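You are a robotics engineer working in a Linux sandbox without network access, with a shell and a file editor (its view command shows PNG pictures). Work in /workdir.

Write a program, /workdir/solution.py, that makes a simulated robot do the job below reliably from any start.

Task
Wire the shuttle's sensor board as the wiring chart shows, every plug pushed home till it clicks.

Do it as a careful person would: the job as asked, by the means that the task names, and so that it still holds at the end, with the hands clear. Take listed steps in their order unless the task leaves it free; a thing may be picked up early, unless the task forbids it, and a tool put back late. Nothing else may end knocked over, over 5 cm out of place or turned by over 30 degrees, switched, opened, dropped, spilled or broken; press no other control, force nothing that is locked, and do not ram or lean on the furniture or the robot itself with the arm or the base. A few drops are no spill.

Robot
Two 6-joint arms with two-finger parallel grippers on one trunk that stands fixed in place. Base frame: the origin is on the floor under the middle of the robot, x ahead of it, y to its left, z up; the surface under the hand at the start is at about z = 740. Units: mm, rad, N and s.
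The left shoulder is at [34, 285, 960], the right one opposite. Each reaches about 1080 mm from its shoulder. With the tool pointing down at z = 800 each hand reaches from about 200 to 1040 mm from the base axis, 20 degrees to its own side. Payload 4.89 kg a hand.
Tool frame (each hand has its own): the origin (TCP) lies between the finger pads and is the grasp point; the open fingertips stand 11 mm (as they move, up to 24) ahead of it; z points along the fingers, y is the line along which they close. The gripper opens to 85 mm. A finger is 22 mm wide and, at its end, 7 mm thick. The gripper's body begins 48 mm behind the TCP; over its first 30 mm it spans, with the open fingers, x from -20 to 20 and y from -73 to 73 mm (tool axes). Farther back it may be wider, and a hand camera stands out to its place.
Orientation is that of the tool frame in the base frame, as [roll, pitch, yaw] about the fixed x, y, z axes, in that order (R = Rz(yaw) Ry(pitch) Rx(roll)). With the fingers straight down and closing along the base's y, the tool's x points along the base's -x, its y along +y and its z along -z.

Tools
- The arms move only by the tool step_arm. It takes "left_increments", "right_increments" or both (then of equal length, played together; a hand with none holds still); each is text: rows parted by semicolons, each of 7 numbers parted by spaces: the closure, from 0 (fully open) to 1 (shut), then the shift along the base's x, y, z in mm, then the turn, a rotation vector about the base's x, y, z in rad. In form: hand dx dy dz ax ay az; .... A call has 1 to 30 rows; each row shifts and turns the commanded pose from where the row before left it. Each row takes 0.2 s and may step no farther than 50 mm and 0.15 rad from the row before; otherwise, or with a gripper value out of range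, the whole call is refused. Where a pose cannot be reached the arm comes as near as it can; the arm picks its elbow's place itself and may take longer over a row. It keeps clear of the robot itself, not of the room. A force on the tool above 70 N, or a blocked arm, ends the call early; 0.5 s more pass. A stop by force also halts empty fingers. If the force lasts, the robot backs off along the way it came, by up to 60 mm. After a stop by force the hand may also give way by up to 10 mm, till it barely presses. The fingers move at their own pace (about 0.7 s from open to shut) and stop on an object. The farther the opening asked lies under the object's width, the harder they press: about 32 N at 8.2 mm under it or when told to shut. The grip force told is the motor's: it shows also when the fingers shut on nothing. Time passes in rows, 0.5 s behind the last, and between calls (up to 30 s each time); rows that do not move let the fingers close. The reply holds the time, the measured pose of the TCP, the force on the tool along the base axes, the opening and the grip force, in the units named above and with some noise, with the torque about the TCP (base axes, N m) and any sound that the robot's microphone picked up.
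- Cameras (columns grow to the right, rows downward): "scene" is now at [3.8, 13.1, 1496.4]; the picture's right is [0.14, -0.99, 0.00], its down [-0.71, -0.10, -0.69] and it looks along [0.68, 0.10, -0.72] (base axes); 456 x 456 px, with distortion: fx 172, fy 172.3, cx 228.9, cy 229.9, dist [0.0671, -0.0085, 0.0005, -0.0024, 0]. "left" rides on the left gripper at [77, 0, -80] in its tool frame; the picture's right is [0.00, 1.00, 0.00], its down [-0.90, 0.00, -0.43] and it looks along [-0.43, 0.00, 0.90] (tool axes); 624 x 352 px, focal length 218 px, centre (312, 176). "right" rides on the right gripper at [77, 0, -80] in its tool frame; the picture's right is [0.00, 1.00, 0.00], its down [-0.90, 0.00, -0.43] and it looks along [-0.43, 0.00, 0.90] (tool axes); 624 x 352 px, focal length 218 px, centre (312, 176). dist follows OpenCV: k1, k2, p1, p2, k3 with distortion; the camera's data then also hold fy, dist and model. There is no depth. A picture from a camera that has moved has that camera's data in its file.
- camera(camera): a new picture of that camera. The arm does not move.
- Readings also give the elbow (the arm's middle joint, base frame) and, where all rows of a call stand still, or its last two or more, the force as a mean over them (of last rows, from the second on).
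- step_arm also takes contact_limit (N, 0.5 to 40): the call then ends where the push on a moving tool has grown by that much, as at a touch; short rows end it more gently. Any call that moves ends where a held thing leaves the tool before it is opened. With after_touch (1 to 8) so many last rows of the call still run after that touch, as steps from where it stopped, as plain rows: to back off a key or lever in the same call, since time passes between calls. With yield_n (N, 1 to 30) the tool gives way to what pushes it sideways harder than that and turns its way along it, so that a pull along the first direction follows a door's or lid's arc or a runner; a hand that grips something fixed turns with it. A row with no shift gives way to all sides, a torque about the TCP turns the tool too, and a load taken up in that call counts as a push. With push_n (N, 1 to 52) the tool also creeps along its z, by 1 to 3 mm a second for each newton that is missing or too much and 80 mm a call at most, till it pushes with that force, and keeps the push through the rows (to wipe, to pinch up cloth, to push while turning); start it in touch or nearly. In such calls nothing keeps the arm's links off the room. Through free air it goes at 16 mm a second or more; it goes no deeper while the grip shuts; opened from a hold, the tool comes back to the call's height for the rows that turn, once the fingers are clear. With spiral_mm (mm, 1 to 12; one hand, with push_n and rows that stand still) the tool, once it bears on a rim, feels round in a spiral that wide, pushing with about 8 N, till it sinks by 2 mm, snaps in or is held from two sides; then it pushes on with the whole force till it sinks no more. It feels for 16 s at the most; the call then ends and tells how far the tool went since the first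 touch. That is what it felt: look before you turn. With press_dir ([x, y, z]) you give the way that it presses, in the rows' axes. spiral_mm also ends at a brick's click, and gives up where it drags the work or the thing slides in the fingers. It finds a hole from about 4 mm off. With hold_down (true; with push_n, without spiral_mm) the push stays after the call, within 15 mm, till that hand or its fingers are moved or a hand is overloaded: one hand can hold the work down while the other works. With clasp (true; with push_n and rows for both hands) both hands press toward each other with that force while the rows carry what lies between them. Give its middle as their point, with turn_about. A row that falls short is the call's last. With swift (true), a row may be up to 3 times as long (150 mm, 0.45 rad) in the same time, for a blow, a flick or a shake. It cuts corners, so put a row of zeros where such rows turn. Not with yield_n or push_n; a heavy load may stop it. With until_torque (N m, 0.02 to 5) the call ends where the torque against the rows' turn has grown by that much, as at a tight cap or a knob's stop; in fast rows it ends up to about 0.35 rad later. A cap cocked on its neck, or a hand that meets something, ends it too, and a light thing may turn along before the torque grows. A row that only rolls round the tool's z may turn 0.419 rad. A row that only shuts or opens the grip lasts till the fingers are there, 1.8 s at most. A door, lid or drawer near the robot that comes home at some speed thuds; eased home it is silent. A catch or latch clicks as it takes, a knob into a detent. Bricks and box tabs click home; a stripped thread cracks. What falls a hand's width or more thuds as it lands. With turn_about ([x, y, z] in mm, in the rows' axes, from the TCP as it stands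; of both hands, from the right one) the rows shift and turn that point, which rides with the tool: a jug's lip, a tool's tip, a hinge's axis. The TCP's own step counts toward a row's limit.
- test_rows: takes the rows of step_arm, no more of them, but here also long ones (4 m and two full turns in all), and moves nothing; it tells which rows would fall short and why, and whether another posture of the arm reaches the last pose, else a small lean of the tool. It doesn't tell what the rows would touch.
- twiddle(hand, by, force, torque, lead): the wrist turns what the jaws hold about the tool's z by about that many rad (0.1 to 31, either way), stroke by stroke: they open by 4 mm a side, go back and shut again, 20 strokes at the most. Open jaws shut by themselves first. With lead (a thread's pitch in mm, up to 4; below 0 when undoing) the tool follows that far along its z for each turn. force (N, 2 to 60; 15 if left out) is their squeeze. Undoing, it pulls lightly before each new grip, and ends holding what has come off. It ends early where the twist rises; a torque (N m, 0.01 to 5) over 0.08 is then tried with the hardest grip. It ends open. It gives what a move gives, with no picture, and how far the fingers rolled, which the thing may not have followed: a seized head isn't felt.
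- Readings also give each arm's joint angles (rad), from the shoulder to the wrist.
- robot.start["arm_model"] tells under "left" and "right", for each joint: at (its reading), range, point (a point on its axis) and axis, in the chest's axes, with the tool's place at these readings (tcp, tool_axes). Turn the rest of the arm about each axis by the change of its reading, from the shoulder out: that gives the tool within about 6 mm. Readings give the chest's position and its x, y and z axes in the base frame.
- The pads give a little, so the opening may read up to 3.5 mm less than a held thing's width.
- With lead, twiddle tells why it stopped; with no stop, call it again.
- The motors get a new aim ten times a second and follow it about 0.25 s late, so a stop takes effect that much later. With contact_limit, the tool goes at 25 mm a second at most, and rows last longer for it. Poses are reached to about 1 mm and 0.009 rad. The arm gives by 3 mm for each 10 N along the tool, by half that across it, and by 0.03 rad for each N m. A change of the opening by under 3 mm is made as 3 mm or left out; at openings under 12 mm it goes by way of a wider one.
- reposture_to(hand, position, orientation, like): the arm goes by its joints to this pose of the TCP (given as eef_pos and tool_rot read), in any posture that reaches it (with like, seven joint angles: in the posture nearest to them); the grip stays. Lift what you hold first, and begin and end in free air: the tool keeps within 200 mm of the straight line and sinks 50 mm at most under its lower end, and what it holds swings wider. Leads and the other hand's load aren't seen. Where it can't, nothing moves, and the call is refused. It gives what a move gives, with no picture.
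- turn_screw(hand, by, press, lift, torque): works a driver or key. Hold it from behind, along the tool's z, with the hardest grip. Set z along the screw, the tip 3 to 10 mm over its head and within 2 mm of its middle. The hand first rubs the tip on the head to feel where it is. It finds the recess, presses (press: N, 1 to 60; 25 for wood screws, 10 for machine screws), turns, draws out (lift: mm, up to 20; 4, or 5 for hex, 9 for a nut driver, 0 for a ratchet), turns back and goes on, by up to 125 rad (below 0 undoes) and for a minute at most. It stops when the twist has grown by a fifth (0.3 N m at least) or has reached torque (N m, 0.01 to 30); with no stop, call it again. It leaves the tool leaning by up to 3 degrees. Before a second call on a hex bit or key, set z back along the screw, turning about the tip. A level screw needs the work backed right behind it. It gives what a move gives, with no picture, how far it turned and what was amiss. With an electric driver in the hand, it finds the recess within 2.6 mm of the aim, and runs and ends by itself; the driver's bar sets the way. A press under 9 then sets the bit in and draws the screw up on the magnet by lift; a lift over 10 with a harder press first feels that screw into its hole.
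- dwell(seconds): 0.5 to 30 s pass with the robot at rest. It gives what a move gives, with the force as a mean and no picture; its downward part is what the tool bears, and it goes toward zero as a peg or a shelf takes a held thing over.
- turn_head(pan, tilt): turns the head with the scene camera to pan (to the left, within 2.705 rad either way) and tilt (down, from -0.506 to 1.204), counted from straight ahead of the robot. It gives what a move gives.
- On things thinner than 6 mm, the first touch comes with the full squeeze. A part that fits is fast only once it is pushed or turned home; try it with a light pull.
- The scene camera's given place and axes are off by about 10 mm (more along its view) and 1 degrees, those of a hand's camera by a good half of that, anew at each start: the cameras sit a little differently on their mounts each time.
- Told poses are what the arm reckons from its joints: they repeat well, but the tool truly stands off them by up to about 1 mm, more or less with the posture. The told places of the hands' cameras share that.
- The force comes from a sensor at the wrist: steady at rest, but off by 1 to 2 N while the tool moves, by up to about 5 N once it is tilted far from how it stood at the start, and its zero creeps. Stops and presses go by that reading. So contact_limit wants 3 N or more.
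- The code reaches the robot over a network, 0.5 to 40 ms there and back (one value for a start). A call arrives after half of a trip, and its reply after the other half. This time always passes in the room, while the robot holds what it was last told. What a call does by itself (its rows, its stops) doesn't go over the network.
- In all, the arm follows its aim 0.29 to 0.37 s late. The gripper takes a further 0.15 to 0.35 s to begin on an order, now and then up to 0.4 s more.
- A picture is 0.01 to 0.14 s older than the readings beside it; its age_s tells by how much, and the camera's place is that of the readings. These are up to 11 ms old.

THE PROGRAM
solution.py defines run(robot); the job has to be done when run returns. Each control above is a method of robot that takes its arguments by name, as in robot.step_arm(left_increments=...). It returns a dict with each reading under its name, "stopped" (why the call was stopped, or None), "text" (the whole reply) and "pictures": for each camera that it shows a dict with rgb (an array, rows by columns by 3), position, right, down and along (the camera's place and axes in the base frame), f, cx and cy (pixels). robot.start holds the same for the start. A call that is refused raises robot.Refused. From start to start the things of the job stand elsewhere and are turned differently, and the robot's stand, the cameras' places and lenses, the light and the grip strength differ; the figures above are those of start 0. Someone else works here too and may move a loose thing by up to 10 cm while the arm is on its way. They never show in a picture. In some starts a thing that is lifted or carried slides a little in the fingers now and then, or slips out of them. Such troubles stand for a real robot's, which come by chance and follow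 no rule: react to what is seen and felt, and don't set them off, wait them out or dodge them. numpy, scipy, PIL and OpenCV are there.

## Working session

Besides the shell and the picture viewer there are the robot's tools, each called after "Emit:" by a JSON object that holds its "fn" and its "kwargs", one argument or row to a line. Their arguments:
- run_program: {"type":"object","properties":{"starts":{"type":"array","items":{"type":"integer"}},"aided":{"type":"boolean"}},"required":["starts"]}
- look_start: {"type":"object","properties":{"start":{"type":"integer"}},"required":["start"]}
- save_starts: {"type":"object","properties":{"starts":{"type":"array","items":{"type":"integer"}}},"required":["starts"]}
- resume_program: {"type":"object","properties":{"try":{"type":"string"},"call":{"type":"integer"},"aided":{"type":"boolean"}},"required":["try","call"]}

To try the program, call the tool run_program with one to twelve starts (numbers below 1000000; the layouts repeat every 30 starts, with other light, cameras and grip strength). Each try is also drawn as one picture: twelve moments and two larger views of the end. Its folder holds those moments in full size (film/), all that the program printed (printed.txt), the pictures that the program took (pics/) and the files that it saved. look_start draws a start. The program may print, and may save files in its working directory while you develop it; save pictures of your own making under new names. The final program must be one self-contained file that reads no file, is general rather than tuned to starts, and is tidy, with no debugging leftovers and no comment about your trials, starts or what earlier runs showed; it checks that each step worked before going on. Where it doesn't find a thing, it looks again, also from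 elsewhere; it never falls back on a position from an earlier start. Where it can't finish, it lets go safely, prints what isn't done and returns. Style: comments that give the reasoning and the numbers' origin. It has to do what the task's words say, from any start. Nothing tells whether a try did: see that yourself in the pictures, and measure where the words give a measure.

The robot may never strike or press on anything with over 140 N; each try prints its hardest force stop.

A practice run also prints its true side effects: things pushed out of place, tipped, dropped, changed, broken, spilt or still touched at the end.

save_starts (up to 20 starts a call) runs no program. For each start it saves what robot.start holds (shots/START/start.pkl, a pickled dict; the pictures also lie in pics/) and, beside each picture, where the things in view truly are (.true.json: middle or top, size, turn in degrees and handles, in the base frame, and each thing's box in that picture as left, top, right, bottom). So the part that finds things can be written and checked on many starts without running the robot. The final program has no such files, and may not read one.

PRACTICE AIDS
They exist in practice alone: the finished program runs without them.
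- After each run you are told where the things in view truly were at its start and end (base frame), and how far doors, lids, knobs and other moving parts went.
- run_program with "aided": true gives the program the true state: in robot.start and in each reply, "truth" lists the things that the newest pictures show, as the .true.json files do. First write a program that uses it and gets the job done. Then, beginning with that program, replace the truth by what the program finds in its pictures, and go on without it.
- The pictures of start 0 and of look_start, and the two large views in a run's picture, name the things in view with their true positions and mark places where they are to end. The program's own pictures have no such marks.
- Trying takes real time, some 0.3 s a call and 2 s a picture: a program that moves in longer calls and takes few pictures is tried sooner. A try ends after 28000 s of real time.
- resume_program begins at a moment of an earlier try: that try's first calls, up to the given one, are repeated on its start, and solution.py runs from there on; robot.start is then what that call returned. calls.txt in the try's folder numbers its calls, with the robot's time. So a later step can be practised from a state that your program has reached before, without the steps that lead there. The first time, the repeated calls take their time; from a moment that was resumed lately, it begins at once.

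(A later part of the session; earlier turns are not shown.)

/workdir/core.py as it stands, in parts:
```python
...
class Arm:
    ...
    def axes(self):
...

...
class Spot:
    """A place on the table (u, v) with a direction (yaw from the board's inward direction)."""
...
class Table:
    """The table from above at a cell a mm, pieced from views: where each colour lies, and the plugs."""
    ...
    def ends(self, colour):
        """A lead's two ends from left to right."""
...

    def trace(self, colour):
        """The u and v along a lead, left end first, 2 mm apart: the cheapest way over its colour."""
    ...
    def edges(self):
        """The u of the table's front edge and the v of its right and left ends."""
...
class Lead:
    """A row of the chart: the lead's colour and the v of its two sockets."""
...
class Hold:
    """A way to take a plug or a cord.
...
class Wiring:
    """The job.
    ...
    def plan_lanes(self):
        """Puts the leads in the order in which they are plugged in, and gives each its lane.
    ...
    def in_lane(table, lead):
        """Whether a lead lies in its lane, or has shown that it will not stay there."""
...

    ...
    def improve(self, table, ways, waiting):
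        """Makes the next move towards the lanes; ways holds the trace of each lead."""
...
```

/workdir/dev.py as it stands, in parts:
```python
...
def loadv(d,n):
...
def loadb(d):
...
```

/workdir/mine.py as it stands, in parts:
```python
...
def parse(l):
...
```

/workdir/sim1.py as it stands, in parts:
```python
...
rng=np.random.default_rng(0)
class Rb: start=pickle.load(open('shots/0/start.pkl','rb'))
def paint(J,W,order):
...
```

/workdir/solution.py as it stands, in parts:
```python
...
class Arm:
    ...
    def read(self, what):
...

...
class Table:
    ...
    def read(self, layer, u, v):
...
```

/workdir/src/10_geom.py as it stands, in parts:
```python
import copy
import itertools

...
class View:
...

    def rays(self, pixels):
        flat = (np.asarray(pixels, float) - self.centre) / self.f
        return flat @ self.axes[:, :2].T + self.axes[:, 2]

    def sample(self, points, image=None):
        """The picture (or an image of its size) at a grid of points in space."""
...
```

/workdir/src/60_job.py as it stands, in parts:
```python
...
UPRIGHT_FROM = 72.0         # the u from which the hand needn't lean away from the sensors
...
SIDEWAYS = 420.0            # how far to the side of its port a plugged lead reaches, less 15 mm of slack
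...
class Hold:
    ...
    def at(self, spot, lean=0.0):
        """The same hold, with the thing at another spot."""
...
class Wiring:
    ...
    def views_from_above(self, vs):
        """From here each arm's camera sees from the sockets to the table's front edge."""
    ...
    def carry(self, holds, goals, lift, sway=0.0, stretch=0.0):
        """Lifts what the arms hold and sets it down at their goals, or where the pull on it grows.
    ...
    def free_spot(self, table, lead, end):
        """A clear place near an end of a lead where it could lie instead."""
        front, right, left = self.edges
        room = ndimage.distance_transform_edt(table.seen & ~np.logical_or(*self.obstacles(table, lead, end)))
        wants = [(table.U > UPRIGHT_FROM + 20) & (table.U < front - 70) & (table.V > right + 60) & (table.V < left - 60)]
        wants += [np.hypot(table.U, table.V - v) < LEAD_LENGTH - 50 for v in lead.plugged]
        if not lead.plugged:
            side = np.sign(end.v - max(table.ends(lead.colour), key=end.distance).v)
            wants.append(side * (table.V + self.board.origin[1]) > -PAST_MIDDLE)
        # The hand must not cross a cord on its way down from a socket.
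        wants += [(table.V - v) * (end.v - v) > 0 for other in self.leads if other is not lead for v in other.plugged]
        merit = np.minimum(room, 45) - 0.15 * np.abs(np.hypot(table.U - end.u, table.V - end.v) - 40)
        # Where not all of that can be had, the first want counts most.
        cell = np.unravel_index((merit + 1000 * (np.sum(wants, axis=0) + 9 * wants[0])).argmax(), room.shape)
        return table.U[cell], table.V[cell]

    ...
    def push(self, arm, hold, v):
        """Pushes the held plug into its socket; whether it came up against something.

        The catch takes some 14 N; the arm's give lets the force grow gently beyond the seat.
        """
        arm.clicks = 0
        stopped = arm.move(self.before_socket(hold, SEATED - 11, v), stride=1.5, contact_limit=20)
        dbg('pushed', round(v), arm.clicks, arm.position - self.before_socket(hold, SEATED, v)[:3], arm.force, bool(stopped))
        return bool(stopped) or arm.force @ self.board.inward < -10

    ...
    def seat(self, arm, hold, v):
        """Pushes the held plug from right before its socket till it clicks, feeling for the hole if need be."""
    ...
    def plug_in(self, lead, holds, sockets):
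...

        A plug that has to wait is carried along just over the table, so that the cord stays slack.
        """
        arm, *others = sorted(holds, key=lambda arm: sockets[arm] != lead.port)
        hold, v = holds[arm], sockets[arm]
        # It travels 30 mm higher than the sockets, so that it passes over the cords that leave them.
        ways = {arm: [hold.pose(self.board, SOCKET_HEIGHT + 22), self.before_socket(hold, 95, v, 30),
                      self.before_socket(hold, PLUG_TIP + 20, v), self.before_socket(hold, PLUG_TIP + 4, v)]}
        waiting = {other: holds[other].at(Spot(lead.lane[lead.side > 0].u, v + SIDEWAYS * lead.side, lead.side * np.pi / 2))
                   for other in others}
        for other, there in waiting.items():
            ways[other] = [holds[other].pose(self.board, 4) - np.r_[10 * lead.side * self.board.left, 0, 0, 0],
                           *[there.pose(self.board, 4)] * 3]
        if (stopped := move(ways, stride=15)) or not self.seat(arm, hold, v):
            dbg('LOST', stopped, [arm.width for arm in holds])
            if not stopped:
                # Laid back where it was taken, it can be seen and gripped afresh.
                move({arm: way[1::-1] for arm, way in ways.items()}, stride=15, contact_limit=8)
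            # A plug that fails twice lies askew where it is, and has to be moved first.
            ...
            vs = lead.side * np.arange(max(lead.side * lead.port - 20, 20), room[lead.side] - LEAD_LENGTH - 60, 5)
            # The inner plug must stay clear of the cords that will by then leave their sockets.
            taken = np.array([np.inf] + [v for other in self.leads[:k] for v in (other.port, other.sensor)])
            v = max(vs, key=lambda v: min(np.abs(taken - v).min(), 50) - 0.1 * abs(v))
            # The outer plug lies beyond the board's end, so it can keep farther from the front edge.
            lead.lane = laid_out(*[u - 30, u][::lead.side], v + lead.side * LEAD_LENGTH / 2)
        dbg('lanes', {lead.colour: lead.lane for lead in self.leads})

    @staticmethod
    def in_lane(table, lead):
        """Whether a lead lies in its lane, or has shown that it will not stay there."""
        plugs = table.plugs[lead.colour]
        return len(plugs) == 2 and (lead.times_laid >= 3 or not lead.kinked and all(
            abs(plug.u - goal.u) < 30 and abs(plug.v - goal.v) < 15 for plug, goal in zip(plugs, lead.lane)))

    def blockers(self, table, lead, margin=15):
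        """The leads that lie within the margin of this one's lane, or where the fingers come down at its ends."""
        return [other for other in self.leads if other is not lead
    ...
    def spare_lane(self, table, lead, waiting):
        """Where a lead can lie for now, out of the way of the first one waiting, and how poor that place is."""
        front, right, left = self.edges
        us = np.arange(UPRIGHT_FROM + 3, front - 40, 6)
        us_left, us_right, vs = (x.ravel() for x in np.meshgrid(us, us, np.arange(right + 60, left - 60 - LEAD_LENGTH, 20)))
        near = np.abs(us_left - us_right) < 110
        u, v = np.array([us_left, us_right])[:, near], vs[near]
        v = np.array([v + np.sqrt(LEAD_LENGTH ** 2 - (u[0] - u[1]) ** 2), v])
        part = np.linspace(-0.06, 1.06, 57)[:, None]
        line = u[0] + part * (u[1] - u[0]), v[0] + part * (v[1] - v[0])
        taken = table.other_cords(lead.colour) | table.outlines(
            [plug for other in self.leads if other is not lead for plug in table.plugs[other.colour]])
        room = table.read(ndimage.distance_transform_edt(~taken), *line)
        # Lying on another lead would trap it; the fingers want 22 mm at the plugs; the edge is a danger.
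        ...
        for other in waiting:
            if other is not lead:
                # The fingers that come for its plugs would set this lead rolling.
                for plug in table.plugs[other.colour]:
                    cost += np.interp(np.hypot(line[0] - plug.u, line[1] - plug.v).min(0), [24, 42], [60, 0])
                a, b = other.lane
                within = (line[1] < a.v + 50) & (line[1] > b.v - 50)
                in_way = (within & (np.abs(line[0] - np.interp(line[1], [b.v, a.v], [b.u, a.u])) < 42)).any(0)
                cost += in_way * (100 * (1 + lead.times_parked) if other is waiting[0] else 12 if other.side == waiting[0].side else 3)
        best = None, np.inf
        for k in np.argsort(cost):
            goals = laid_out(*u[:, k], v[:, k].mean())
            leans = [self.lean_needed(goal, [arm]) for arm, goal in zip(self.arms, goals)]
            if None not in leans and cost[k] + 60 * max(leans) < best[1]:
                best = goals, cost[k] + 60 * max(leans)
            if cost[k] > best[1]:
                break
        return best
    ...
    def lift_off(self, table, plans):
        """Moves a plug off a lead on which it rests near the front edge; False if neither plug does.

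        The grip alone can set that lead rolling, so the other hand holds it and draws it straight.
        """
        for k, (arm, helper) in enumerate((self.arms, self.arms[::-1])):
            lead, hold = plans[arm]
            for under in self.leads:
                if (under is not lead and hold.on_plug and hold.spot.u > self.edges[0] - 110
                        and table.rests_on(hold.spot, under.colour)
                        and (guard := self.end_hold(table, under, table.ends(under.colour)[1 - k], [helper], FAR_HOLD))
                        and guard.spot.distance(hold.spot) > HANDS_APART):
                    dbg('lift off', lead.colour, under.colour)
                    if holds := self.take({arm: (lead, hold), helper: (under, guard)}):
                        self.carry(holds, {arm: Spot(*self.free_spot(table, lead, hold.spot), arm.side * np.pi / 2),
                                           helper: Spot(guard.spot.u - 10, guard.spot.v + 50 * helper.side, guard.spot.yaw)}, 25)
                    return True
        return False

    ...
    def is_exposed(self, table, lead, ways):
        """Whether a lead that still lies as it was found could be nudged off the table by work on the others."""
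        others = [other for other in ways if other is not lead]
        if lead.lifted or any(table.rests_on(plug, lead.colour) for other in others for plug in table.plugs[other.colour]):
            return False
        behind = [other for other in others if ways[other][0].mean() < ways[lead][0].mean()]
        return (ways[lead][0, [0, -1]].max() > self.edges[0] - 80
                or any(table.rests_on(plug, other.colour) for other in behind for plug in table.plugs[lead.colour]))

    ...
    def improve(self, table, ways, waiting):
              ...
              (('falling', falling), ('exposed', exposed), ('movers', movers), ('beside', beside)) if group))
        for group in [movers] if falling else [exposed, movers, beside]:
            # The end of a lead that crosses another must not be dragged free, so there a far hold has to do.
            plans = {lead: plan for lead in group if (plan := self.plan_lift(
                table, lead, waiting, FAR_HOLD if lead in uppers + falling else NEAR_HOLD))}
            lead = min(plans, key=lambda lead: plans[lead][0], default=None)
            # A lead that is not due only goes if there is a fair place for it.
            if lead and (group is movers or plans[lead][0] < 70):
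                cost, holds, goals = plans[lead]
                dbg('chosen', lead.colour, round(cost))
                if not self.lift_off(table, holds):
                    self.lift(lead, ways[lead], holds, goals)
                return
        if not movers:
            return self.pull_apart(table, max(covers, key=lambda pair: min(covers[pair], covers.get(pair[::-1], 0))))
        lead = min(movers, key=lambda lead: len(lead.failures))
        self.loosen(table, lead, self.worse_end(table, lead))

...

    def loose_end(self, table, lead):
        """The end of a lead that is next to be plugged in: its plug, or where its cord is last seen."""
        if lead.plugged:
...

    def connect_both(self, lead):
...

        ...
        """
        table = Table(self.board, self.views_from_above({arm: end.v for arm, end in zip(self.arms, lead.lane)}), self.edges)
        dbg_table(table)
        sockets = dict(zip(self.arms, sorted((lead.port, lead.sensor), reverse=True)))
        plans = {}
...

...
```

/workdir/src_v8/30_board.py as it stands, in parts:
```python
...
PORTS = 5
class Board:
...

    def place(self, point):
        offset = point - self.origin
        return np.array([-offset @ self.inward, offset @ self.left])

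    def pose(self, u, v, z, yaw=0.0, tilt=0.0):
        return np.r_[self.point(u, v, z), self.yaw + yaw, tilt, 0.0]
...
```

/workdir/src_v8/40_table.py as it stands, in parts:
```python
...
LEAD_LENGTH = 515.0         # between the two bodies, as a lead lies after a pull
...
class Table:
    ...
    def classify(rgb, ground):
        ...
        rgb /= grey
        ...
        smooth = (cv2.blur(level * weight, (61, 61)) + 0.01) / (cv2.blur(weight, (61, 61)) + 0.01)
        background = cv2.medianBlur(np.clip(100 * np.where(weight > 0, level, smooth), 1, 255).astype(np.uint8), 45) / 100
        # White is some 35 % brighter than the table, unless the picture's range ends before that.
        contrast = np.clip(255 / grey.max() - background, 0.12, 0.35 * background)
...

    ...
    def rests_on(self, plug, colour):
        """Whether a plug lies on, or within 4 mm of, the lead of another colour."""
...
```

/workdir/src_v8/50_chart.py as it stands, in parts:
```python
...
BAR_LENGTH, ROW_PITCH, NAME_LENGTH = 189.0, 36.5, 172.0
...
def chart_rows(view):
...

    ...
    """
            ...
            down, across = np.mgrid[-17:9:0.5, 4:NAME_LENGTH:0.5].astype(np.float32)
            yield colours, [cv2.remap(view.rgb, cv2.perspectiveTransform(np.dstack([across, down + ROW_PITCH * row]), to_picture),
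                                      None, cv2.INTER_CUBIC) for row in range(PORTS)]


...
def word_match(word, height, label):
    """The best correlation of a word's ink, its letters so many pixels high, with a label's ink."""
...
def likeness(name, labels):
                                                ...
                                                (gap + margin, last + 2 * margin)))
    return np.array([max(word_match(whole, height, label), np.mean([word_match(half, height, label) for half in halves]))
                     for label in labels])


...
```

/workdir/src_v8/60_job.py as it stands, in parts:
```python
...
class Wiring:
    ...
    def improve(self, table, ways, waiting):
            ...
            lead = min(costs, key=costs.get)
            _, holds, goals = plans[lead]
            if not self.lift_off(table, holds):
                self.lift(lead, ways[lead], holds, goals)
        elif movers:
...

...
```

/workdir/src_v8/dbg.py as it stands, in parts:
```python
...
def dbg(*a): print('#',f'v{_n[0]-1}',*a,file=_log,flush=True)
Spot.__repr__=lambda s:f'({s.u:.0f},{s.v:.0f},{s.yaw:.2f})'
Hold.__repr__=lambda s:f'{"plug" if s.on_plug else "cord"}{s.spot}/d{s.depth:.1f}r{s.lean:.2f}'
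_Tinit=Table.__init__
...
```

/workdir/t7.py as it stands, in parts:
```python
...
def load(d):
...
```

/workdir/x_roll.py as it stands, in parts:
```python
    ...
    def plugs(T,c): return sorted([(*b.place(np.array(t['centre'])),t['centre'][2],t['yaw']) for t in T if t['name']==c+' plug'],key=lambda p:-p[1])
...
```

```bash
cd /workdir && cat > t11.py <<'EOF'
from dev import *
import core
core.dbg=print;core.dbg_table=lambda t:None
Spot.__repr__=lambda s:f'({s.u:.0f},{s.v:.0f},{s.yaw:.2f})'
Hold.__repr__=lambda s:f'{"plug" if s.on_plug else "cord"}{s.spot}/d{s.depth:.1f}r{s.lean:.2f}'
class Rb: start=pickle.load(open('shots/0/start.pkl','rb'))
d='runs/038_start56'
J=Wiring(Rb);J.board=b=loadb(d)
vs=[loadv(d,j) for j in range(8)]
J.edges=Table(b,vs[:4]).edges();T=Table(b,vs,J.edges)
J.leads=[Lead(c,p,b.sensors[i]) for p,(c,i) in zip(b.ports,[("yellow", 1), ("green", 2), ("blue", 0), ("red", 4), ("white", 3)])]
J.plan_lanes()
J.take=lambda plans,firm=False: print('TAKE',[(a.name,l.colour,h) for a,(l,h) in plans.items()])
J.arm_for=lambda *p:max(J.arms,key=lambda arm: min(map(arm.reaches, p)))
ways={l:T.trace(l.colour) for l in J.leads}
J.improve(T,ways,[l for l in reversed(ways) if not J.in_lane(T,l)])
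print(J.edges,T.ends('yellow'))
EOF
python t11.py; rm -rf src_v9; cp -r src src_v9; grep -n "dbg" src/[0-9]*.py | cut -c1-170
```

```text
lanes {'yellow': [(145,575,1.51), (175,60,-1.63)], 'blue': [(70,535,1.51), (100,20,-1.63)], 'green': [(207,-50,1.63), (177,-565,-1.51)], 'white': [(154,-60,1.63), (124,-575,-1.51)], 'red': [(100,-130,1.63), (70,-645,-1.51)]}
rescue yellow (309,199,2.81) plug(203,162,-0.41)/d2.7r0.00 [(75,-151,1.57), (75,-666,-1.57)]
TAKE [('left', 'yellow', plug(203,162,-0.41)/d2.7r0.00)]
(np.float64(305.0), np.float64(-726.0), np.float64(658.0)) [(309,199,2.81), (203,162,-0.41)]
src/30_board.py:207:        dbg('survey', board.origin.round(1), sockets, sideways, [sum(v is w for w, _ in agreed) for _, v in turned])
src/50_chart.py:101:        dbg('chart', colours, scores.argmax(1), best, best - second)
src/60_job.py:139:        dbg_table(table)
src/60_job.py:151:        dbg_table(table)
src/60_job.py:248:        dbg('take', lead.colour, hold, '->', found)
src/60_job.py:263:            dbg('touched', stopped[:40], [arm.position - pose[:3] for arm, pose in poses.items()])
src/60_job.py:300:            dbg('GRIP FAILED', [(arm.opening, arm.width) for arm in failed])
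src/60_job.py:322:        dbg('carried', list(goals.values()), sway or '', stopped, [arm.width for arm in holds])
src/60_job.py:326:            dbg('stretched')
src/60_job.py:340:        dbg('sweep', spot)
src/60_job.py:386:        dbg('haul in', lead.colour, hold)
src/60_job.py:400:        dbg('loosen', lead.colour, end)
src/60_job.py:433:        dbg('pushed', round(v), arm.clicks, arm.position - self.before_socket(hold, SEATED, v)[:3], arm.force, bool(stopped))
src/60_job.py:444:        dbg_held(arm, self.board, v)
src/60_job.py:450:            dbg('SPIRAL', v, arm.clicks, arm.position - ready[:3], arm.force)
src/60_job.py:471:            dbg('LOST', stopped, [arm.width for arm in holds])
src/60_job.py:499:            dbg('press', round(v), there, home, arm.width, 'CLICK' * arm.clicks)
src/60_job.py:527:        dbg('lanes', {lead.colour: lead.lane for lead in self.leads})
src/60_job.py:638:                    dbg('lift off', lead.colour, under.colour)
src/60_job.py:658:        dbg('pull apart', [lead.colour for lead in leads])
src/60_job.py:705:        dbg('rescue', lead.colour, lost, hold, list(goals.values()))
src/60_job.py:715:        dbg_table(view)
src/60_job.py:758:                    dbg('bound', upper.colour, lower.colour, 'pinned' * pinned)
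src/60_job.py:782:        dbg('covers', {a.colour[0] + b.colour[0]: round(float(x), 1) for (a, b), x in covers.items()},
src/60_job.py:793:                dbg('chosen', lead.colour, round(cost))
src/60_job.py:828:        dbg_table(table)
src/60_job.py:838:        dbg('both', lead.colour, len(plans), [hold.tilt for _, hold in plans.values()])
src/60_job.py:856:            dbg('connect', lead.colour, round(v), end, hold)
```

```bash
cd /workdir && ls runs/036_start66 | grep -v '^v[0-9]' | head -50; head -c 1500 runs/036_start66/calls.txt; echo; ls runs/036_start66/pics | head -5; ls runs/036_start66/pics | wc -l; cat runs/036_start66/pics/$(ls runs/036_start66/pics | grep json | sed -n 10p); df -h /workdir | tail -1
```

```text
board.pkl
calls.txt
film
film.png
log.txt
m00.jpg
m01.jpg
m02.jpg
m03.jpg
m04.jpg
m05.jpg
m06.jpg
m07.jpg
m08.jpg
m09.jpg
m10.jpg
m11.jpg
m12.jpg
m13.jpg
m14.jpg
m15.jpg
m16.jpg
m17.jpg
m18.jpg
m19.jpg
m20.jpg
m21.jpg
m22.jpg
m23.jpg
m24.jpg
m25.jpg
m26.jpg
m27.jpg
m28.jpg
m29.jpg
m30.jpg
m31.jpg
m32.jpg
m33.jpg
m34.jpg
m35.jpg
pics
printed.txt
solution.py
1 2.6 s step_arm
2 4.7 s step_arm
3 5.5 s step_arm
4 5.5 s camera
5 8.5 s step_arm
6 9.3 s step_arm
7 9.3 s camera
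8 11.1 s step_arm
9 11.9 s step_arm
10 11.9 s camera
11 14.0 s step_arm
12 14.8 s step_arm
13 14.8 s camera
14 17.6 s step_arm
15 18.4 s step_arm
16 18.4 s camera
17 21.3 s step_arm
18 22.1 s step_arm
19 22.1 s camera
20 24.1 s step_arm
21 24.9 s step_arm
22 25.0 s camera
23 26.8 s step_arm
24 27.6 s step_arm
25 27.6 s camera
26 29.9 s step_arm
27 31.6 s step_arm
28 31.6 s camera
29 34.2 s step_arm
30 38.0 s step_arm
31 38.9 s step_arm
32 38.9 s camera
33 40.7 s step_arm
34 41.5 s step_arm
35 41.5 s camera
36 43.6 s step_arm
37 44.4 s step_arm
38 44.4 s camera
39 47.2 s step_arm
40 48.0 s step_arm
41 48.0 s camera
42 50.9 s step_arm
43 51.7 s step_arm
44 51.7 s camera
45 53.8 s step_arm
46 54.6 s step_arm
47 54.6 s camera
48 56.5 s step_arm
49 57.3 s step_arm
50 57.3 s camera
51 58.9 s step_arm
52 59.7 s step_arm
53 59.7 s camera
54 61.6 s step_arm
55 62.5 s step_arm
56 62.5 s camera
57 64.2 s step_arm
58 65.0 s step_arm
59 65.0 s camera
60 66.8 s step_arm
61 67.6 s step_arm
62 67.7 s camera
63 71.3 s step_arm
64 74.5 s step_arm
65 75.3 s step_arm
66 75.3 s camera
67 77.0 s step_arm
68 77.8 s step_arm
69 77.8 s camera
70 82.1 s step_arm
71 82.9 s step_arm
72 82.9 s camera
73 86.6 s step_arm
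74 87.4 s step_arm
75 87.5 s camera
76 88.3 s step_arm
77 88.3 s camera
78 90.9 s step_arm
79 91.7 s step_arm
80 91.7 s camera
81 92.6 s step_arm
82 92.6 s camera
83 101.9 s s
000_left.json
000_left.png
000_right.json
000_right.png
000_scene.json
382
{"position": [714.2, 272.7, 887.2], "right": [0.5964, 0.8027, -0.0032], "down": [0.3331, -0.2438, 0.9108], "along": [0.7303, -0.5443, -0.4127], "f": 218.2, "cx": 312.0, "cy": 176.0, "age_s": 0.07}/dev/vda        252G  9.9G   72G  13% /
```

```bash
cd /workdir && cat summ.sh; grep -h "pushed\|SPIRAL" runs/036_start8[4-8]/log.txt | cut -c1-120 | head -60; grep -c SPIRAL runs/036_*/log.txt
```

```text
#!/bin/bash
# summ.sh RUN : short summary of each try in a run
for d in runs/$1_start*; do echo -n "== ${d#*_start} lifts $(grep -c 'carried' $d/log.txt): "; grep -E '^# v[0-9]+ (lift off|connect|loosen|sweep|GRIP|LOST|SPIRAL|HEARD|pull|haul|FINAL|press.*(CLICK|False))' $d/log.txt | sed -E 's/^# v[0-9]+ //; s/connect (.)[a-z]* -?[0-9]+ \((-?[0-9]+),(-?[0-9]+)[^)]*\).*/\1\2/; s/loosen (.)[a-z]* .*/L\1/; s/(SPIRAL) .*/\1/; s/pull apart.*/PA/; s/GRIP FAILED.*/GF/; s/haul in.*/HAUL/' | tr '\n' ' '; echo; done
# v84 pushed 80 1 [5.468 0.369 0.911] [-18.5   4.2   3.6] False
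# v86 pushed 200 1 [3.531 0.534 0.411] [-2.5  0.2 -1.3] True
# v90 pushed 0 1 [5.692 0.169 0.611] [-15.6   4.2   1.3] False
# v99 pushed 305 0 [-7.602  0.077 -1.589] [-2.7  0.9 -1.4] True
# v99 SPIRAL 305.0916038859182 0 [ 9.098  2.872 -1.489] [-13.3  -2.1  -5.1]
# v101 pushed 305 0 [ 0.298  0.477 -0.589] [ 2.9  0.3 -1.9] True
# v101 SPIRAL 305.0916038859182 1 [23.098  0.272  2.111] [-2.5  0.5 -0.1]
# v105 pushed 40 1 [ 3.28   0.369 -0.289] [-2.2  1.4 -1. ] True
# v105 pushed -190 1 [3.851 0.601 0.211] [-1.2  0.8 -0.1] True
# v109 pushed -80 1 [ 4.317 -0.031 -0.389] [-2.2  1.5 -1.4] True
# v109 pushed -290 1 [ 3.482  0.526 -0.589] [-1.2  1.4  0.3] True
# v113 pushed -40 1 [ 5.205  0.669 -0.389] [-16.5   0.4   2.2] False
# v115 pushed -390 1 [4.813 0.285 0.511] [-17.2   2.2   2.9] False
# v115 pushed -390 0 [-1.422  0.385 -0.627] [-1.2  1.7  0.3] True
# v115 pushed -290 0 [-1.353  0.427 -0.027] [-1.   1.5  0.6] True
# v115 pushed -190 0 [-1.784  0.301 -0.227] [-1.6  0.9  0.3] True
# v115 pushed -80 0 [-1.218  0.369 -0.427] [-1.1  1.2  0.9] True
# v115 pushed -40 0 [-1.631  0.469 -0.027] [-0.9  1.8  0.4] True
# v115 pushed 0 0 [-2.043  0.069 -0.227] [-1.7  1.4 -0.6] True
# v115 pushed 40 0 [-1.655  0.169  0.773] [-3.   0.8  0.6] True
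# v115 pushed 80 0 [-1.468  0.369 -0.927] [-2.2  0.8 -0.2] True
# v115 pushed 200 0 [-1.405  0.134 -0.027] [-1.5  0.5 -0.2] True
# v115 pushed 305 0 [-2.037  0.177 -0.627] [-1.5  0.4 -0.5] True
# v94 pushed 80 1 [ 1.162 -1.049 -0.523] [-0.2  0.2  0. ] True
# v96 pushed 200 1 [ 3.583 -1.045 -0.223] [-4.1  0.5  0.6] True
# v100 pushed 0 1 [ 2.381 -0.849 -0.423] [-0.7  0.5 -0.3] True
# v102 pushed 305 1 [ 3.226 -0.911 -0.623] [-1.2  0.6 -0.1] True
# v106 pushed 40 1 [ 3.821 -0.849 -0.123] [-18.2   0.1   1.8] False
# v106 pushed -190 1 [ 2.464 -0.527 -0.023] [-1.2  0.  -1.2] True
# v110 pushed -80 0 [-6.4   -0.549 -0.423] [-1.3  0.5 -0.4] True
# v110 SPIRAL -80.0 1 [23.5   -1.274 -0.023] [-2.   1.9  2.2]
# v110 pushed -290 1 [ 2.213 -0.286 -0.023] [-1.6 -0.2 -0.8] True
# v114 pushed -40 1 [ 4.24  -0.249 -1.323] [-1.8  0.2 -0.5] True
# v118 pushed -390 1 [ 4.061 -0.555 -1.123] [-1.6  0.  -0.8] True
# v118 pushed -390 0 [-1.974 -0.255 -0.361] [-0.6 -0.4 -0.3] True
# v118 pushed -290 0 [-1.623  0.015  0.139] [-1.  -1.   0.5] True
# v118 pushed -190 0 [-1.872 -0.426 -0.461] [-0.4  0.7  0.2] True
# v118 pushed -80 0 [-1.735 -0.249 -0.361] [-1.9 -1.3  0.8] True
# v118 pushed -40 0 [-2.295 -0.649  0.239] [-0.8  0.2  0.9] True
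# v118 pushed 0 0 [-1.955 -0.649 -0.061] [-1.2  0.6  2.6] True
# v118 pushed 40 0 [-2.014 -0.849 -0.661] [-1.   0.8  0.6] True
# v118 pushed 80 0 [-1.874 -0.649  0.439] [-1.4  0.1  2.9] True
# v118 pushed 200 0 [-2.153 -0.945 -0.161] [-0.6  0.3  0.6] True
# v118 pushed 305 0 [-2.109 -0.911 -0.361] [-0.5 -0.1  1. ] True
# v103 pushed 80 1 [3.436 0.666 0.223] [-2.8  2.6  1.1] True
# v105 pushed 200 1 [ 1.816  0.705 -0.277] [-2.   0.5  0.8] True
# v109 pushed 0 1 [3.45  0.665 0.023] [-2.2  0.6 -0.2] True
# v113 pushed 305 1 [ 0.835  0.56  -0.277] [-2.6  0.4  0.3] True
# v117 pushed 40 1 [ 2.243  0.566 -0.477] [-1.9  0.7  0.2] True
# v117 pushed -190 1 [ 4.156  0.845 -0.277] [-4.7 -0.9  1.8] True
# v121 pushed -80 0 [-9.737 -0.335  0.323] [-1.5  0.5  0.9] True
# v121 SPIRAL -80.0 1 [19.263  0.621  2.423] [-3.   0.3  2.5]
# v121 pushed -290 1 [2.124 0.649 0.423] [-3.3  1.7  2.1] True
# v125 pushed -40 1 [1.356 0.665 0.023] [-3.1  3.1 -0.1] True
# v125 pushed -390 1 [3.891 0.659 0.123] [-2.8 -1.5  0.5] True
# v125 pushed -390 0 [-1.545  0.559 -0.415] [-2.4  2.4  0.9] True
# v125 pushed -290 0 [-1.612  0.75  -0.415] [-6.  -0.4  1.4] True
# v125 pushed -190 0 [-2.379  0.646 -0.315] [-3.1 -0.3  0.1] True
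# v125 pushed -80 0 [-1.972  0.166  0.085] [-1.1  1.2  1.3] True
# v125 pushed -40 0 [-1.679  0.566 -0.415] [-2.3  1.9  2.3] True
runs/036_start113/log.txt:3
runs/036_start65/log.txt:0
runs/036_start66/log.txt:0
runs/036_start76/log.txt:19
runs/036_start77/log.txt:3
runs/036_start79/log.txt:0
runs/036_start81/log.txt:0
runs/036_start84/log.txt:2
runs/036_start85/log.txt:1
runs/036_start86/log.txt:1
runs/036_start87/log.txt:1
runs/036_start88/log.txt:1
```

```bash
cd /workdir && grep -h "pushed\|SPIRAL\|LOST\|press\|survey\|connect\|both" runs/036_start76/log.txt | grep '^#' | cut -c1-150 | head -90
```

```text
# v21 survey [890.5 -59.7 791.7] [ 8  8  8  8  9  5  8 10  6  5] [12, 12] [5, 2, 1, 4, 5, 2, 1, 4]
# v76 both yellow 2 [0.2, 0.2]
# v78 pushed 80 1 [2.354 0.16  0.178] [-0.4  0.1  1.3] True
# v78 pushed 200 1 [ 2.397 -0.458 -0.222] [-3.  -0.1 -1.1] True
# v80 both blue 2 [0.2, 0.2]
# v82 pushed 0 1 [ 3.258  0.06  -0.222] [0.  0.5 0.5] True
# v82 pushed 305 1 [ 2.66  -0.474  0.178] [-2.8  0.  -0.7] True
# v84 both green 2 [0.2, 0.2]
# v86 pushed 40 1 [ 2.306 -0.14   0.578] [-1.6  0.7 -1.9] True
# v86 pushed -190 1 [3.106 0.113 0.778] [0.  0.  1.2] True
# v88 both white 1 [0.2]
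# v89 connect white -80 (146,-61,1.63) plug(146,-61,1.63)/d4.8r0.00
# v90 pushed -80 1 [ 2.662 -0.04   0.278] [-1.3  0.7  1. ] True
# v91 connect white -290 (140,-526,-1.49) plug(140,-526,-1.49)/d4.8r0.00
# v92 pushed -290 1 [2.836 0.024 0.278] [0.  0.5 2.1] True
# v94 both red 1 [0.2]
# v95 connect red -40 (96,-138,1.49) plug(96,-138,1.49)/d4.8r0.00
# v96 pushed -40 1 [3.01  0.26  0.378] [-0.6 -0.1  1.4] True
# v105 connect red -390 (307,-193,-2.64) None
# v107 connect red -390 (148,-327,-1.89) plug(148,-327,-1.89)/d4.8r0.00
# v108 pushed -390 0 [-0.833  0.191  0.778] [-0.8  0.6  3.3] True
# v108 SPIRAL -389.9312311162249 0 [16.167  0.87   1.278] [-2.9  1.   3.8]
# v108 LOST None [16.0]
# v109 connect red -390 (148,-331,-1.91) plug(148,-331,-1.91)/d4.8r0.00
# v110 pushed -390 0 [-1.033 -0.109  0.878] [-1.6  0.5  3.9] True
# v110 SPIRAL -389.9312311162249 0 [17.167  0.97   2.578] [-1.2  0.2  1.8]
# v110 LOST None [15.6]
# v111 connect red -390 (148,-332,-1.90) plug(148,-332,-1.90)/d4.8r0.00
# v112 pushed -390 0 [0.267 0.491 0.878] [-1.1  0.3  3.7] True
# v112 SPIRAL -389.9312311162249 0 [20.067 -0.03   3.778] [-2.2  0.8  3.9]
# v112 LOST None [15.6]
# v113 connect red -390 (149,-335,-1.88) plug(149,-335,-1.88)/d4.8r0.00
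# v114 pushed -390 0 [-1.333  0.091  0.878] [-1.   0.4  3. ] True
# v114 SPIRAL -389.9312311162249 0 [18.767  0.17   3.678] [-1.7  1.2  0.3]
# v114 LOST None [15.6]
# v115 connect red -390 (150,-339,-1.86) plug(150,-339,-1.86)/d4.8r0.00
# v116 pushed -390 0 [-0.433  0.091  0.978] [-0.8  0.8  3.3] True
# v116 SPIRAL -389.9312311162249 0 [17.267  0.47   2.378] [-1.8  0.6  1.7]
# v116 LOST None [15.6]
# v117 connect red -390 (150,-341,-1.85) plug(150,-341,-1.85)/d4.8r0.00
# v118 pushed -390 0 [-1.133 -0.109  0.878] [-2.   0.8  4. ] True
# v118 SPIRAL -389.9312311162249 0 [18.767 -0.43   3.978] [-3.1  0.5  2.3]
# v118 LOST None [15.6]
# v119 connect red -390 (153,-345,-1.85) plug(153,-345,-1.85)/d4.8r0.00
# v120 pushed -390 0 [-0.633  0.191  0.878] [-1.3  0.3  3.3] True
# v120 SPIRAL -389.9312311162249 0 [19.167 -0.23   3.278] [-2.3  0.8  1.7]
# v120 LOST None [15.6]
# v121 connect red -390 (154,-348,-1.85) plug(154,-348,-1.85)/d4.8r0.00
# v122 pushed -390 0 [-1.033  0.391  1.778] [-1.8  1.   3.2] True
# v122 SPIRAL -389.9312311162249 0 [17.267  0.37   3.478] [-2.4  1.1  2. ]
# v122 LOST None [16.0]
# v123 connect red -390 (154,-350,-1.82) plug(154,-350,-1.82)/d4.8r0.00
# v124 pushed -390 0 [-1.133 -0.009  1.778] [-0.6  0.6  3.1] True
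# v124 SPIRAL -389.9312311162249 0 [18.667 -0.53   4.478] [-1.2  1.2  1.2]
# v124 LOST None [15.6]
# v125 connect red -390 (154,-351,-1.80) plug(154,-351,-1.80)/d4.8r0.00
# v126 pushed -390 0 [-1.533 -0.009  1.178] [-2.4  0.5  4.1] True
# v126 SPIRAL -389.9312311162249 0 [16.667  0.07   2.778] [-2.6  0.7  2.2]
# v126 LOST None [16.0]
# v127 connect red -390 (155,-352,-1.78) plug(155,-352,-1.78)/d4.8r0.00
# v128 pushed -390 0 [-1.633 -0.109  1.178] [-1.2  0.1  2.9] True
# v128 SPIRAL -389.9312311162249 0 [15.667 -0.03   2.478] [-2.4  0.2  3.9]
# v128 LOST None [16.0]
# v128 pushed -290 0 [-2.499  0.224 -0.26 ] [-0.9  0.   3.1] True
# v128 press -290 True True 15.6 
# v128 pushed -190 0 [-2.13  -0.187 -0.86 ] [-1.   0.7  2.6] True
# v128 press -190 True True 15.2 
# v128 pushed -80 0 [-1.173 -0.039 -0.06 ] [-0.5  0.8  2.6] True
# v128 press -80 True True 15.2 
# v128 pushed -40 0 [-1.325 -0.039  0.14 ] [-2.5  0.3  2.8] True
# v128 press -40 True True 15.2 
# v128 pushed 0 0 [-1.378  0.061 -0.26 ] [-0.9 -0.3  2. ] True
# v128 press 0 True True 15.2 
# v128 pushed 40 0 [-1.13   0.061  0.04 ] [-0.8  0.6  2.8] True
# v128 press 40 True True 15.2 
# v128 pushed 80 0 [-1.682 -0.339 -0.06 ] [-2.6  2.1 -0.1] True
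# v128 press 80 True True 15.2 
# v128 pushed 200 0 [-1.339 -0.057 -0.36 ] [-2.7  0.4  0.5] True
# v128 press 200 True True 15.2 
# v128 pushed 305 0 [-1.176 -0.473  0.24 ] [-3.   1.   1.2] True
# v128 press 305 True True 15.2 
# v129 connect red -390 (154,-352,-1.78) plug(154,-352,-1.78)/d4.8r0.00
# v130 pushed -390 0 [-6.633  0.091  0.178] [-2.7  0.5  2.3] True
# v130 SPIRAL -389.9312311162249 0 [15.567 -0.43   3.178] [-2.3  0.3  3.8]
# v130 LOST None [15.6]
# v131 connect red -390 (153,-353,-1.76) plug(153,-353,-1.76)/d4.8r0.00
# v132 pushed -390 0 [-1.033 -0.009  0.678] [-1.   0.2  4.1] True
# v132 SPIRAL -389.9312311162249 0 [18.567  0.07   3.178] [-2.  -0.2  1.9]
# v132 LOST None [16.0]
# v133 connect red -390 (154,-354,-1.74) plug(154,-354,-1.74)/d4.8r0.00
```

```bash
cd /workdir && cat > final.py <<'EOF'
# Joins src/NN_*.py to solution.py without the dbg statements.
import ast,glob,re
text=''.join(open(f).read() for f in sorted(glob.glob('src/[0-9]*.py')))
drop=set()
for n in ast.walk(ast.parse(text)):
    if isinstance(n,ast.Expr) and isinstance(n.value,ast.Call) and getattr(n.value.func,'id','').startswith('dbg'):
        drop|=set(range(n.lineno,n.end_lineno+1))
text=''.join(l for k,l in enumerate(text.splitlines(True),1) if k not in drop)
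text=re.sub(r'\n( +)table = (Table\(.*\))\n\1return table\n',r'\n\1return \2\n',text)
text=re.sub(r'\n{4,}','\n\n\n',text).rstrip()+'\n'
assert 'dbg' not in text
open('solution.py','w').write(text)
tree=ast.parse(text)
for k,l in enumerate(text.splitlines(),1):
    if len(l)>120: print('long',k,len(l),l.strip()[:60])
names=[n.id for n in ast.walk(tree) if isinstance(n,ast.Name) and isinstance(n.ctx,ast.Load)]+[n.attr for n in ast.walk(tree) if isinstance(n,ast.Attribute) and isinstance(n.ctx,ast.Load)]
for n in ast.walk(tree):
    if isinstance(n,(ast.FunctionDef,ast.ClassDef)) and n.name not in names and not n.name.startswith('__'): print('unused def',n.name)
    if isinstance(n,ast.Attribute) and isinstance(n.ctx,ast.Store) and n.attr not in names: print('unused attr',n.attr)
    if isinstance(n,ast.FunctionDef):
        loads={x.id for x in ast.walk(n) if isinstance(x,ast.Name) and isinstance(x.ctx,ast.Load)}
        for x in ast.walk(n):
            if isinstance(x,ast.Name) and isinstance(x.ctx,ast.Store) and x.id not in loads and x.id!='_': print('unused local',n.name,x.id)
        for a in n.args.args:
            if a.arg not in loads: print('unused arg',n.name,a.arg)
for n in tree.body:
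    if isinstance(n,ast.Assign):
        for x in ast.walk(n):
            if isinstance(x,ast.Name) and isinstance(x.ctx,ast.Store) and x.id not in names: print('unused const',x.id)
print(len(text.splitlines()),'lines')
EOF
python final.py
```

```text
long 573 122 background = cv2.medianBlur(np.clip(100 * np.where(weight > 
long 769 130 yield colours, [cv2.remap(view.rgb, cv2.perspectiveTransform
long 806 121 return np.array([max(word_match(whole, height, label), np.me
long 1189 121 wants = [(table.U > UPRIGHT_FROM + 20) & (table.U < front - 
long 1286 124 waiting = {other: holds[other].at(Spot(lead.lane[lead.side >
long 1368 124 us_left, us_right, vs = (x.ravel() for x in np.meshgrid(us, 
long 1389 135 cost += in_way * (100 * (1 + lead.times_parked) if other is 
long 1458 129 helper: Spot(guard.spot.u - 10, guard.spot.v + 50 * helper.s
long 1552 123 if lead.lifted or any(table.rests_on(plug, lead.colour) for 
long 1636 124 table = Table(self.board, self.views_from_above({arm: end.v 
unused def run
unused def rays
unused def place
unused local improve cost
unused arg loose_end self
1711 lines
```

```bash
cd /workdir && python - <<'EOF'
def sub(p,pairs):
    s=open(p).read()
    for a,b in pairs:
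        assert s.count(a)==1,(p,a,s.count(a))
        s=s.replace(a,b)
    open(p,'w').write(s)
sub('src/10_geom.py',[('''    def rays(self, pixels):
        flat = (np.asarray(pixels, float) - self.centre) / self.f
        return flat @ self.axes[:, :2].T + self.axes[:, 2]

''',''),('import copy\n','''"""Wires the shuttle's sensor board as its chart shows.

The hand cameras measure the sockets, and read the chart by comparing its print with the sensors'
labels. The five leads are then untangled and laid side by side, and plugged in one after another.
A plug counts as home when its catch is heard to click, and each is pushed once more at the end.
Lengths are in mm, angles in rad and forces in N.
"""
import copy
''')])
sub('src/30_board.py',[('''    def place(self, point):
        offset = point - self.origin
        return np.array([-offset @ self.inward, offset @ self.left])

''','')])
open('src/dbg.py','a').write('''Board.place=lambda self,p:np.array([-(p-self.origin)@self.inward,(p-self.origin)@self.left])
''')
sub('src/40_table.py',[('''        background = cv2.medianBlur(np.clip(100 * np.where(weight > 0, level, smooth), 1, 255).astype(np.uint8), 45) / 100
''','''        painted = np.clip(100 * np.where(weight > 0, level, smooth), 1, 255).astype(np.uint8)
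        background = cv2.medianBlur(painted, 45) / 100
''')])
sub('src/50_chart.py',[('''            yield colours, [cv2.remap(view.rgb, cv2.perspectiveTransform(np.dstack([across, down + ROW_PITCH * row]), to_picture),
                                      None, cv2.INTER_CUBIC) for row in range(PORTS)]
''','''            names = (np.dstack([across, down + ROW_PITCH * row]) for row in range(PORTS))
            yield colours, [cv2.remap(view.rgb, cv2.perspectiveTransform(name, to_picture), None, cv2.INTER_CUBIC)
                            for name in names]
'''),('''    return np.array([max(word_match(whole, height, label), np.mean([word_match(half, height, label) for half in halves]))
                     for label in labels])
''','''    return np.maximum([word_match(whole, height, label) for label in labels],
                      [np.mean([word_match(half, height, label) for half in halves]) for label in labels])
''')])
sub('src/60_job.py',[
('''        wants = [(table.U > UPRIGHT_FROM + 20) & (table.U < front - 70) & (table.V > right + 60) & (table.V < left - 60)]
''','''        wants = [(table.U > UPRIGHT_FROM + 20) & (table.U < front - 70)
                 & (table.V > right + 60) & (table.V < left - 60)]
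'''),
('''        waiting = {other: holds[other].at(Spot(lead.lane[lead.side > 0].u, v + SIDEWAYS * lead.side, lead.side * np.pi / 2))
                   for other in others}
''','''        aside = Spot(lead.lane[lead.side > 0].u, v + SIDEWAYS * lead.side, lead.side * np.pi / 2)
        waiting = {other: holds[other].at(aside) for other in others}
'''),
('''        us = np.arange(UPRIGHT_FROM + 3, front - 40, 6)
        us_left, us_right, vs = (x.ravel() for x in np.meshgrid(us, us, np.arange(right + 60, left - 60 - LEAD_LENGTH, 20)))
''','''        us, vs = np.arange(UPRIGHT_FROM + 3, front - 40, 6), np.arange(right + 60, left - 60 - LEAD_LENGTH, 20)
        us_left, us_right, vs = (x.ravel() for x in np.meshgrid(us, us, vs))
'''),
('''                cost += in_way * (100 * (1 + lead.times_parked) if other is waiting[0] else 12 if other.side == waiting[0].side else 3)
''','''                # In the next one's lane it would have to move again at once, in a later one's perhaps never.
                later = 12 if other.side == waiting[0].side else 3
                cost += in_way * (100 * (1 + lead.times_parked) if other is waiting[0] else later)
'''),
('''                        self.carry(holds, {arm: Spot(*self.free_spot(table, lead, hold.spot), arm.side * np.pi / 2),
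                                           helper: Spot(guard.spot.u - 10, guard.spot.v + 50 * helper.side, guard.spot.yaw)}, 25)
''','''                        clear = Spot(*self.free_spot(table, lead, hold.spot), arm.side * np.pi / 2)
                        drawn = Spot(guard.spot.u - 10, guard.spot.v + 50 * helper.side, guard.spot.yaw)
                        self.carry(holds, {arm: clear, helper: drawn}, 25)
'''),
('''        if lead.lifted or any(table.rests_on(plug, lead.colour) for other in others for plug in table.plugs[other.colour]):
''','''        plugs = [plug for other in others for plug in table.plugs[other.colour]]
        if lead.lifted or any(table.rests_on(plug, lead.colour) for plug in plugs):
'''),
('''        table = Table(self.board, self.views_from_above({arm: end.v for arm, end in zip(self.arms, lead.lane)}), self.edges)
''','''        views = self.views_from_above({arm: end.v for arm, end in zip(self.arms, lead.lane)})
        table = Table(self.board, views, self.edges)
'''),
('''                cost, holds, goals = plans[lead]
                dbg('chosen', lead.colour, round(cost))
''','''                _, holds, goals = plans[lead]
                dbg('chosen', lead.colour, round(plans[lead][0]))
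'''),
('''    def loose_end(self, table, lead):''','''    @staticmethod
    def loose_end(table, lead):'''),
('''        The catch takes some 14 N; the arm's give lets the force grow gently beyond the seat.''','''        The catch takes 14 to 22 N; the arm's give lets the force grow gently beyond the seat.'''),
('stride=1.5, contact_limit=20)','stride=1.5, contact_limit=24)'),
])
EOF
python final.py; ./build.sh src/dbg.py; python t11.py
```

```text
unused def run
1719 lines
lanes {'yellow': [(145,575,1.51), (175,60,-1.63)], 'blue': [(70,535,1.51), (100,20,-1.63)], 'green': [(207,-50,1.63), (177,-565,-1.51)], 'white': [(154,-60,1.63), (124,-575,-1.51)], 'red': [(100,-130,1.63), (70,-645,-1.51)]}
rescue yellow (309,199,2.81) plug(203,162,-0.41)/d2.7r0.00 [(75,-151,1.57), (75,-666,-1.57)]
TAKE [('left', 'yellow', plug(203,162,-0.41)/d2.7r0.00)]
(np.float64(305.0), np.float64(-726.0), np.float64(658.0)) [(309,199,2.81), (203,162,-0.41)]
```

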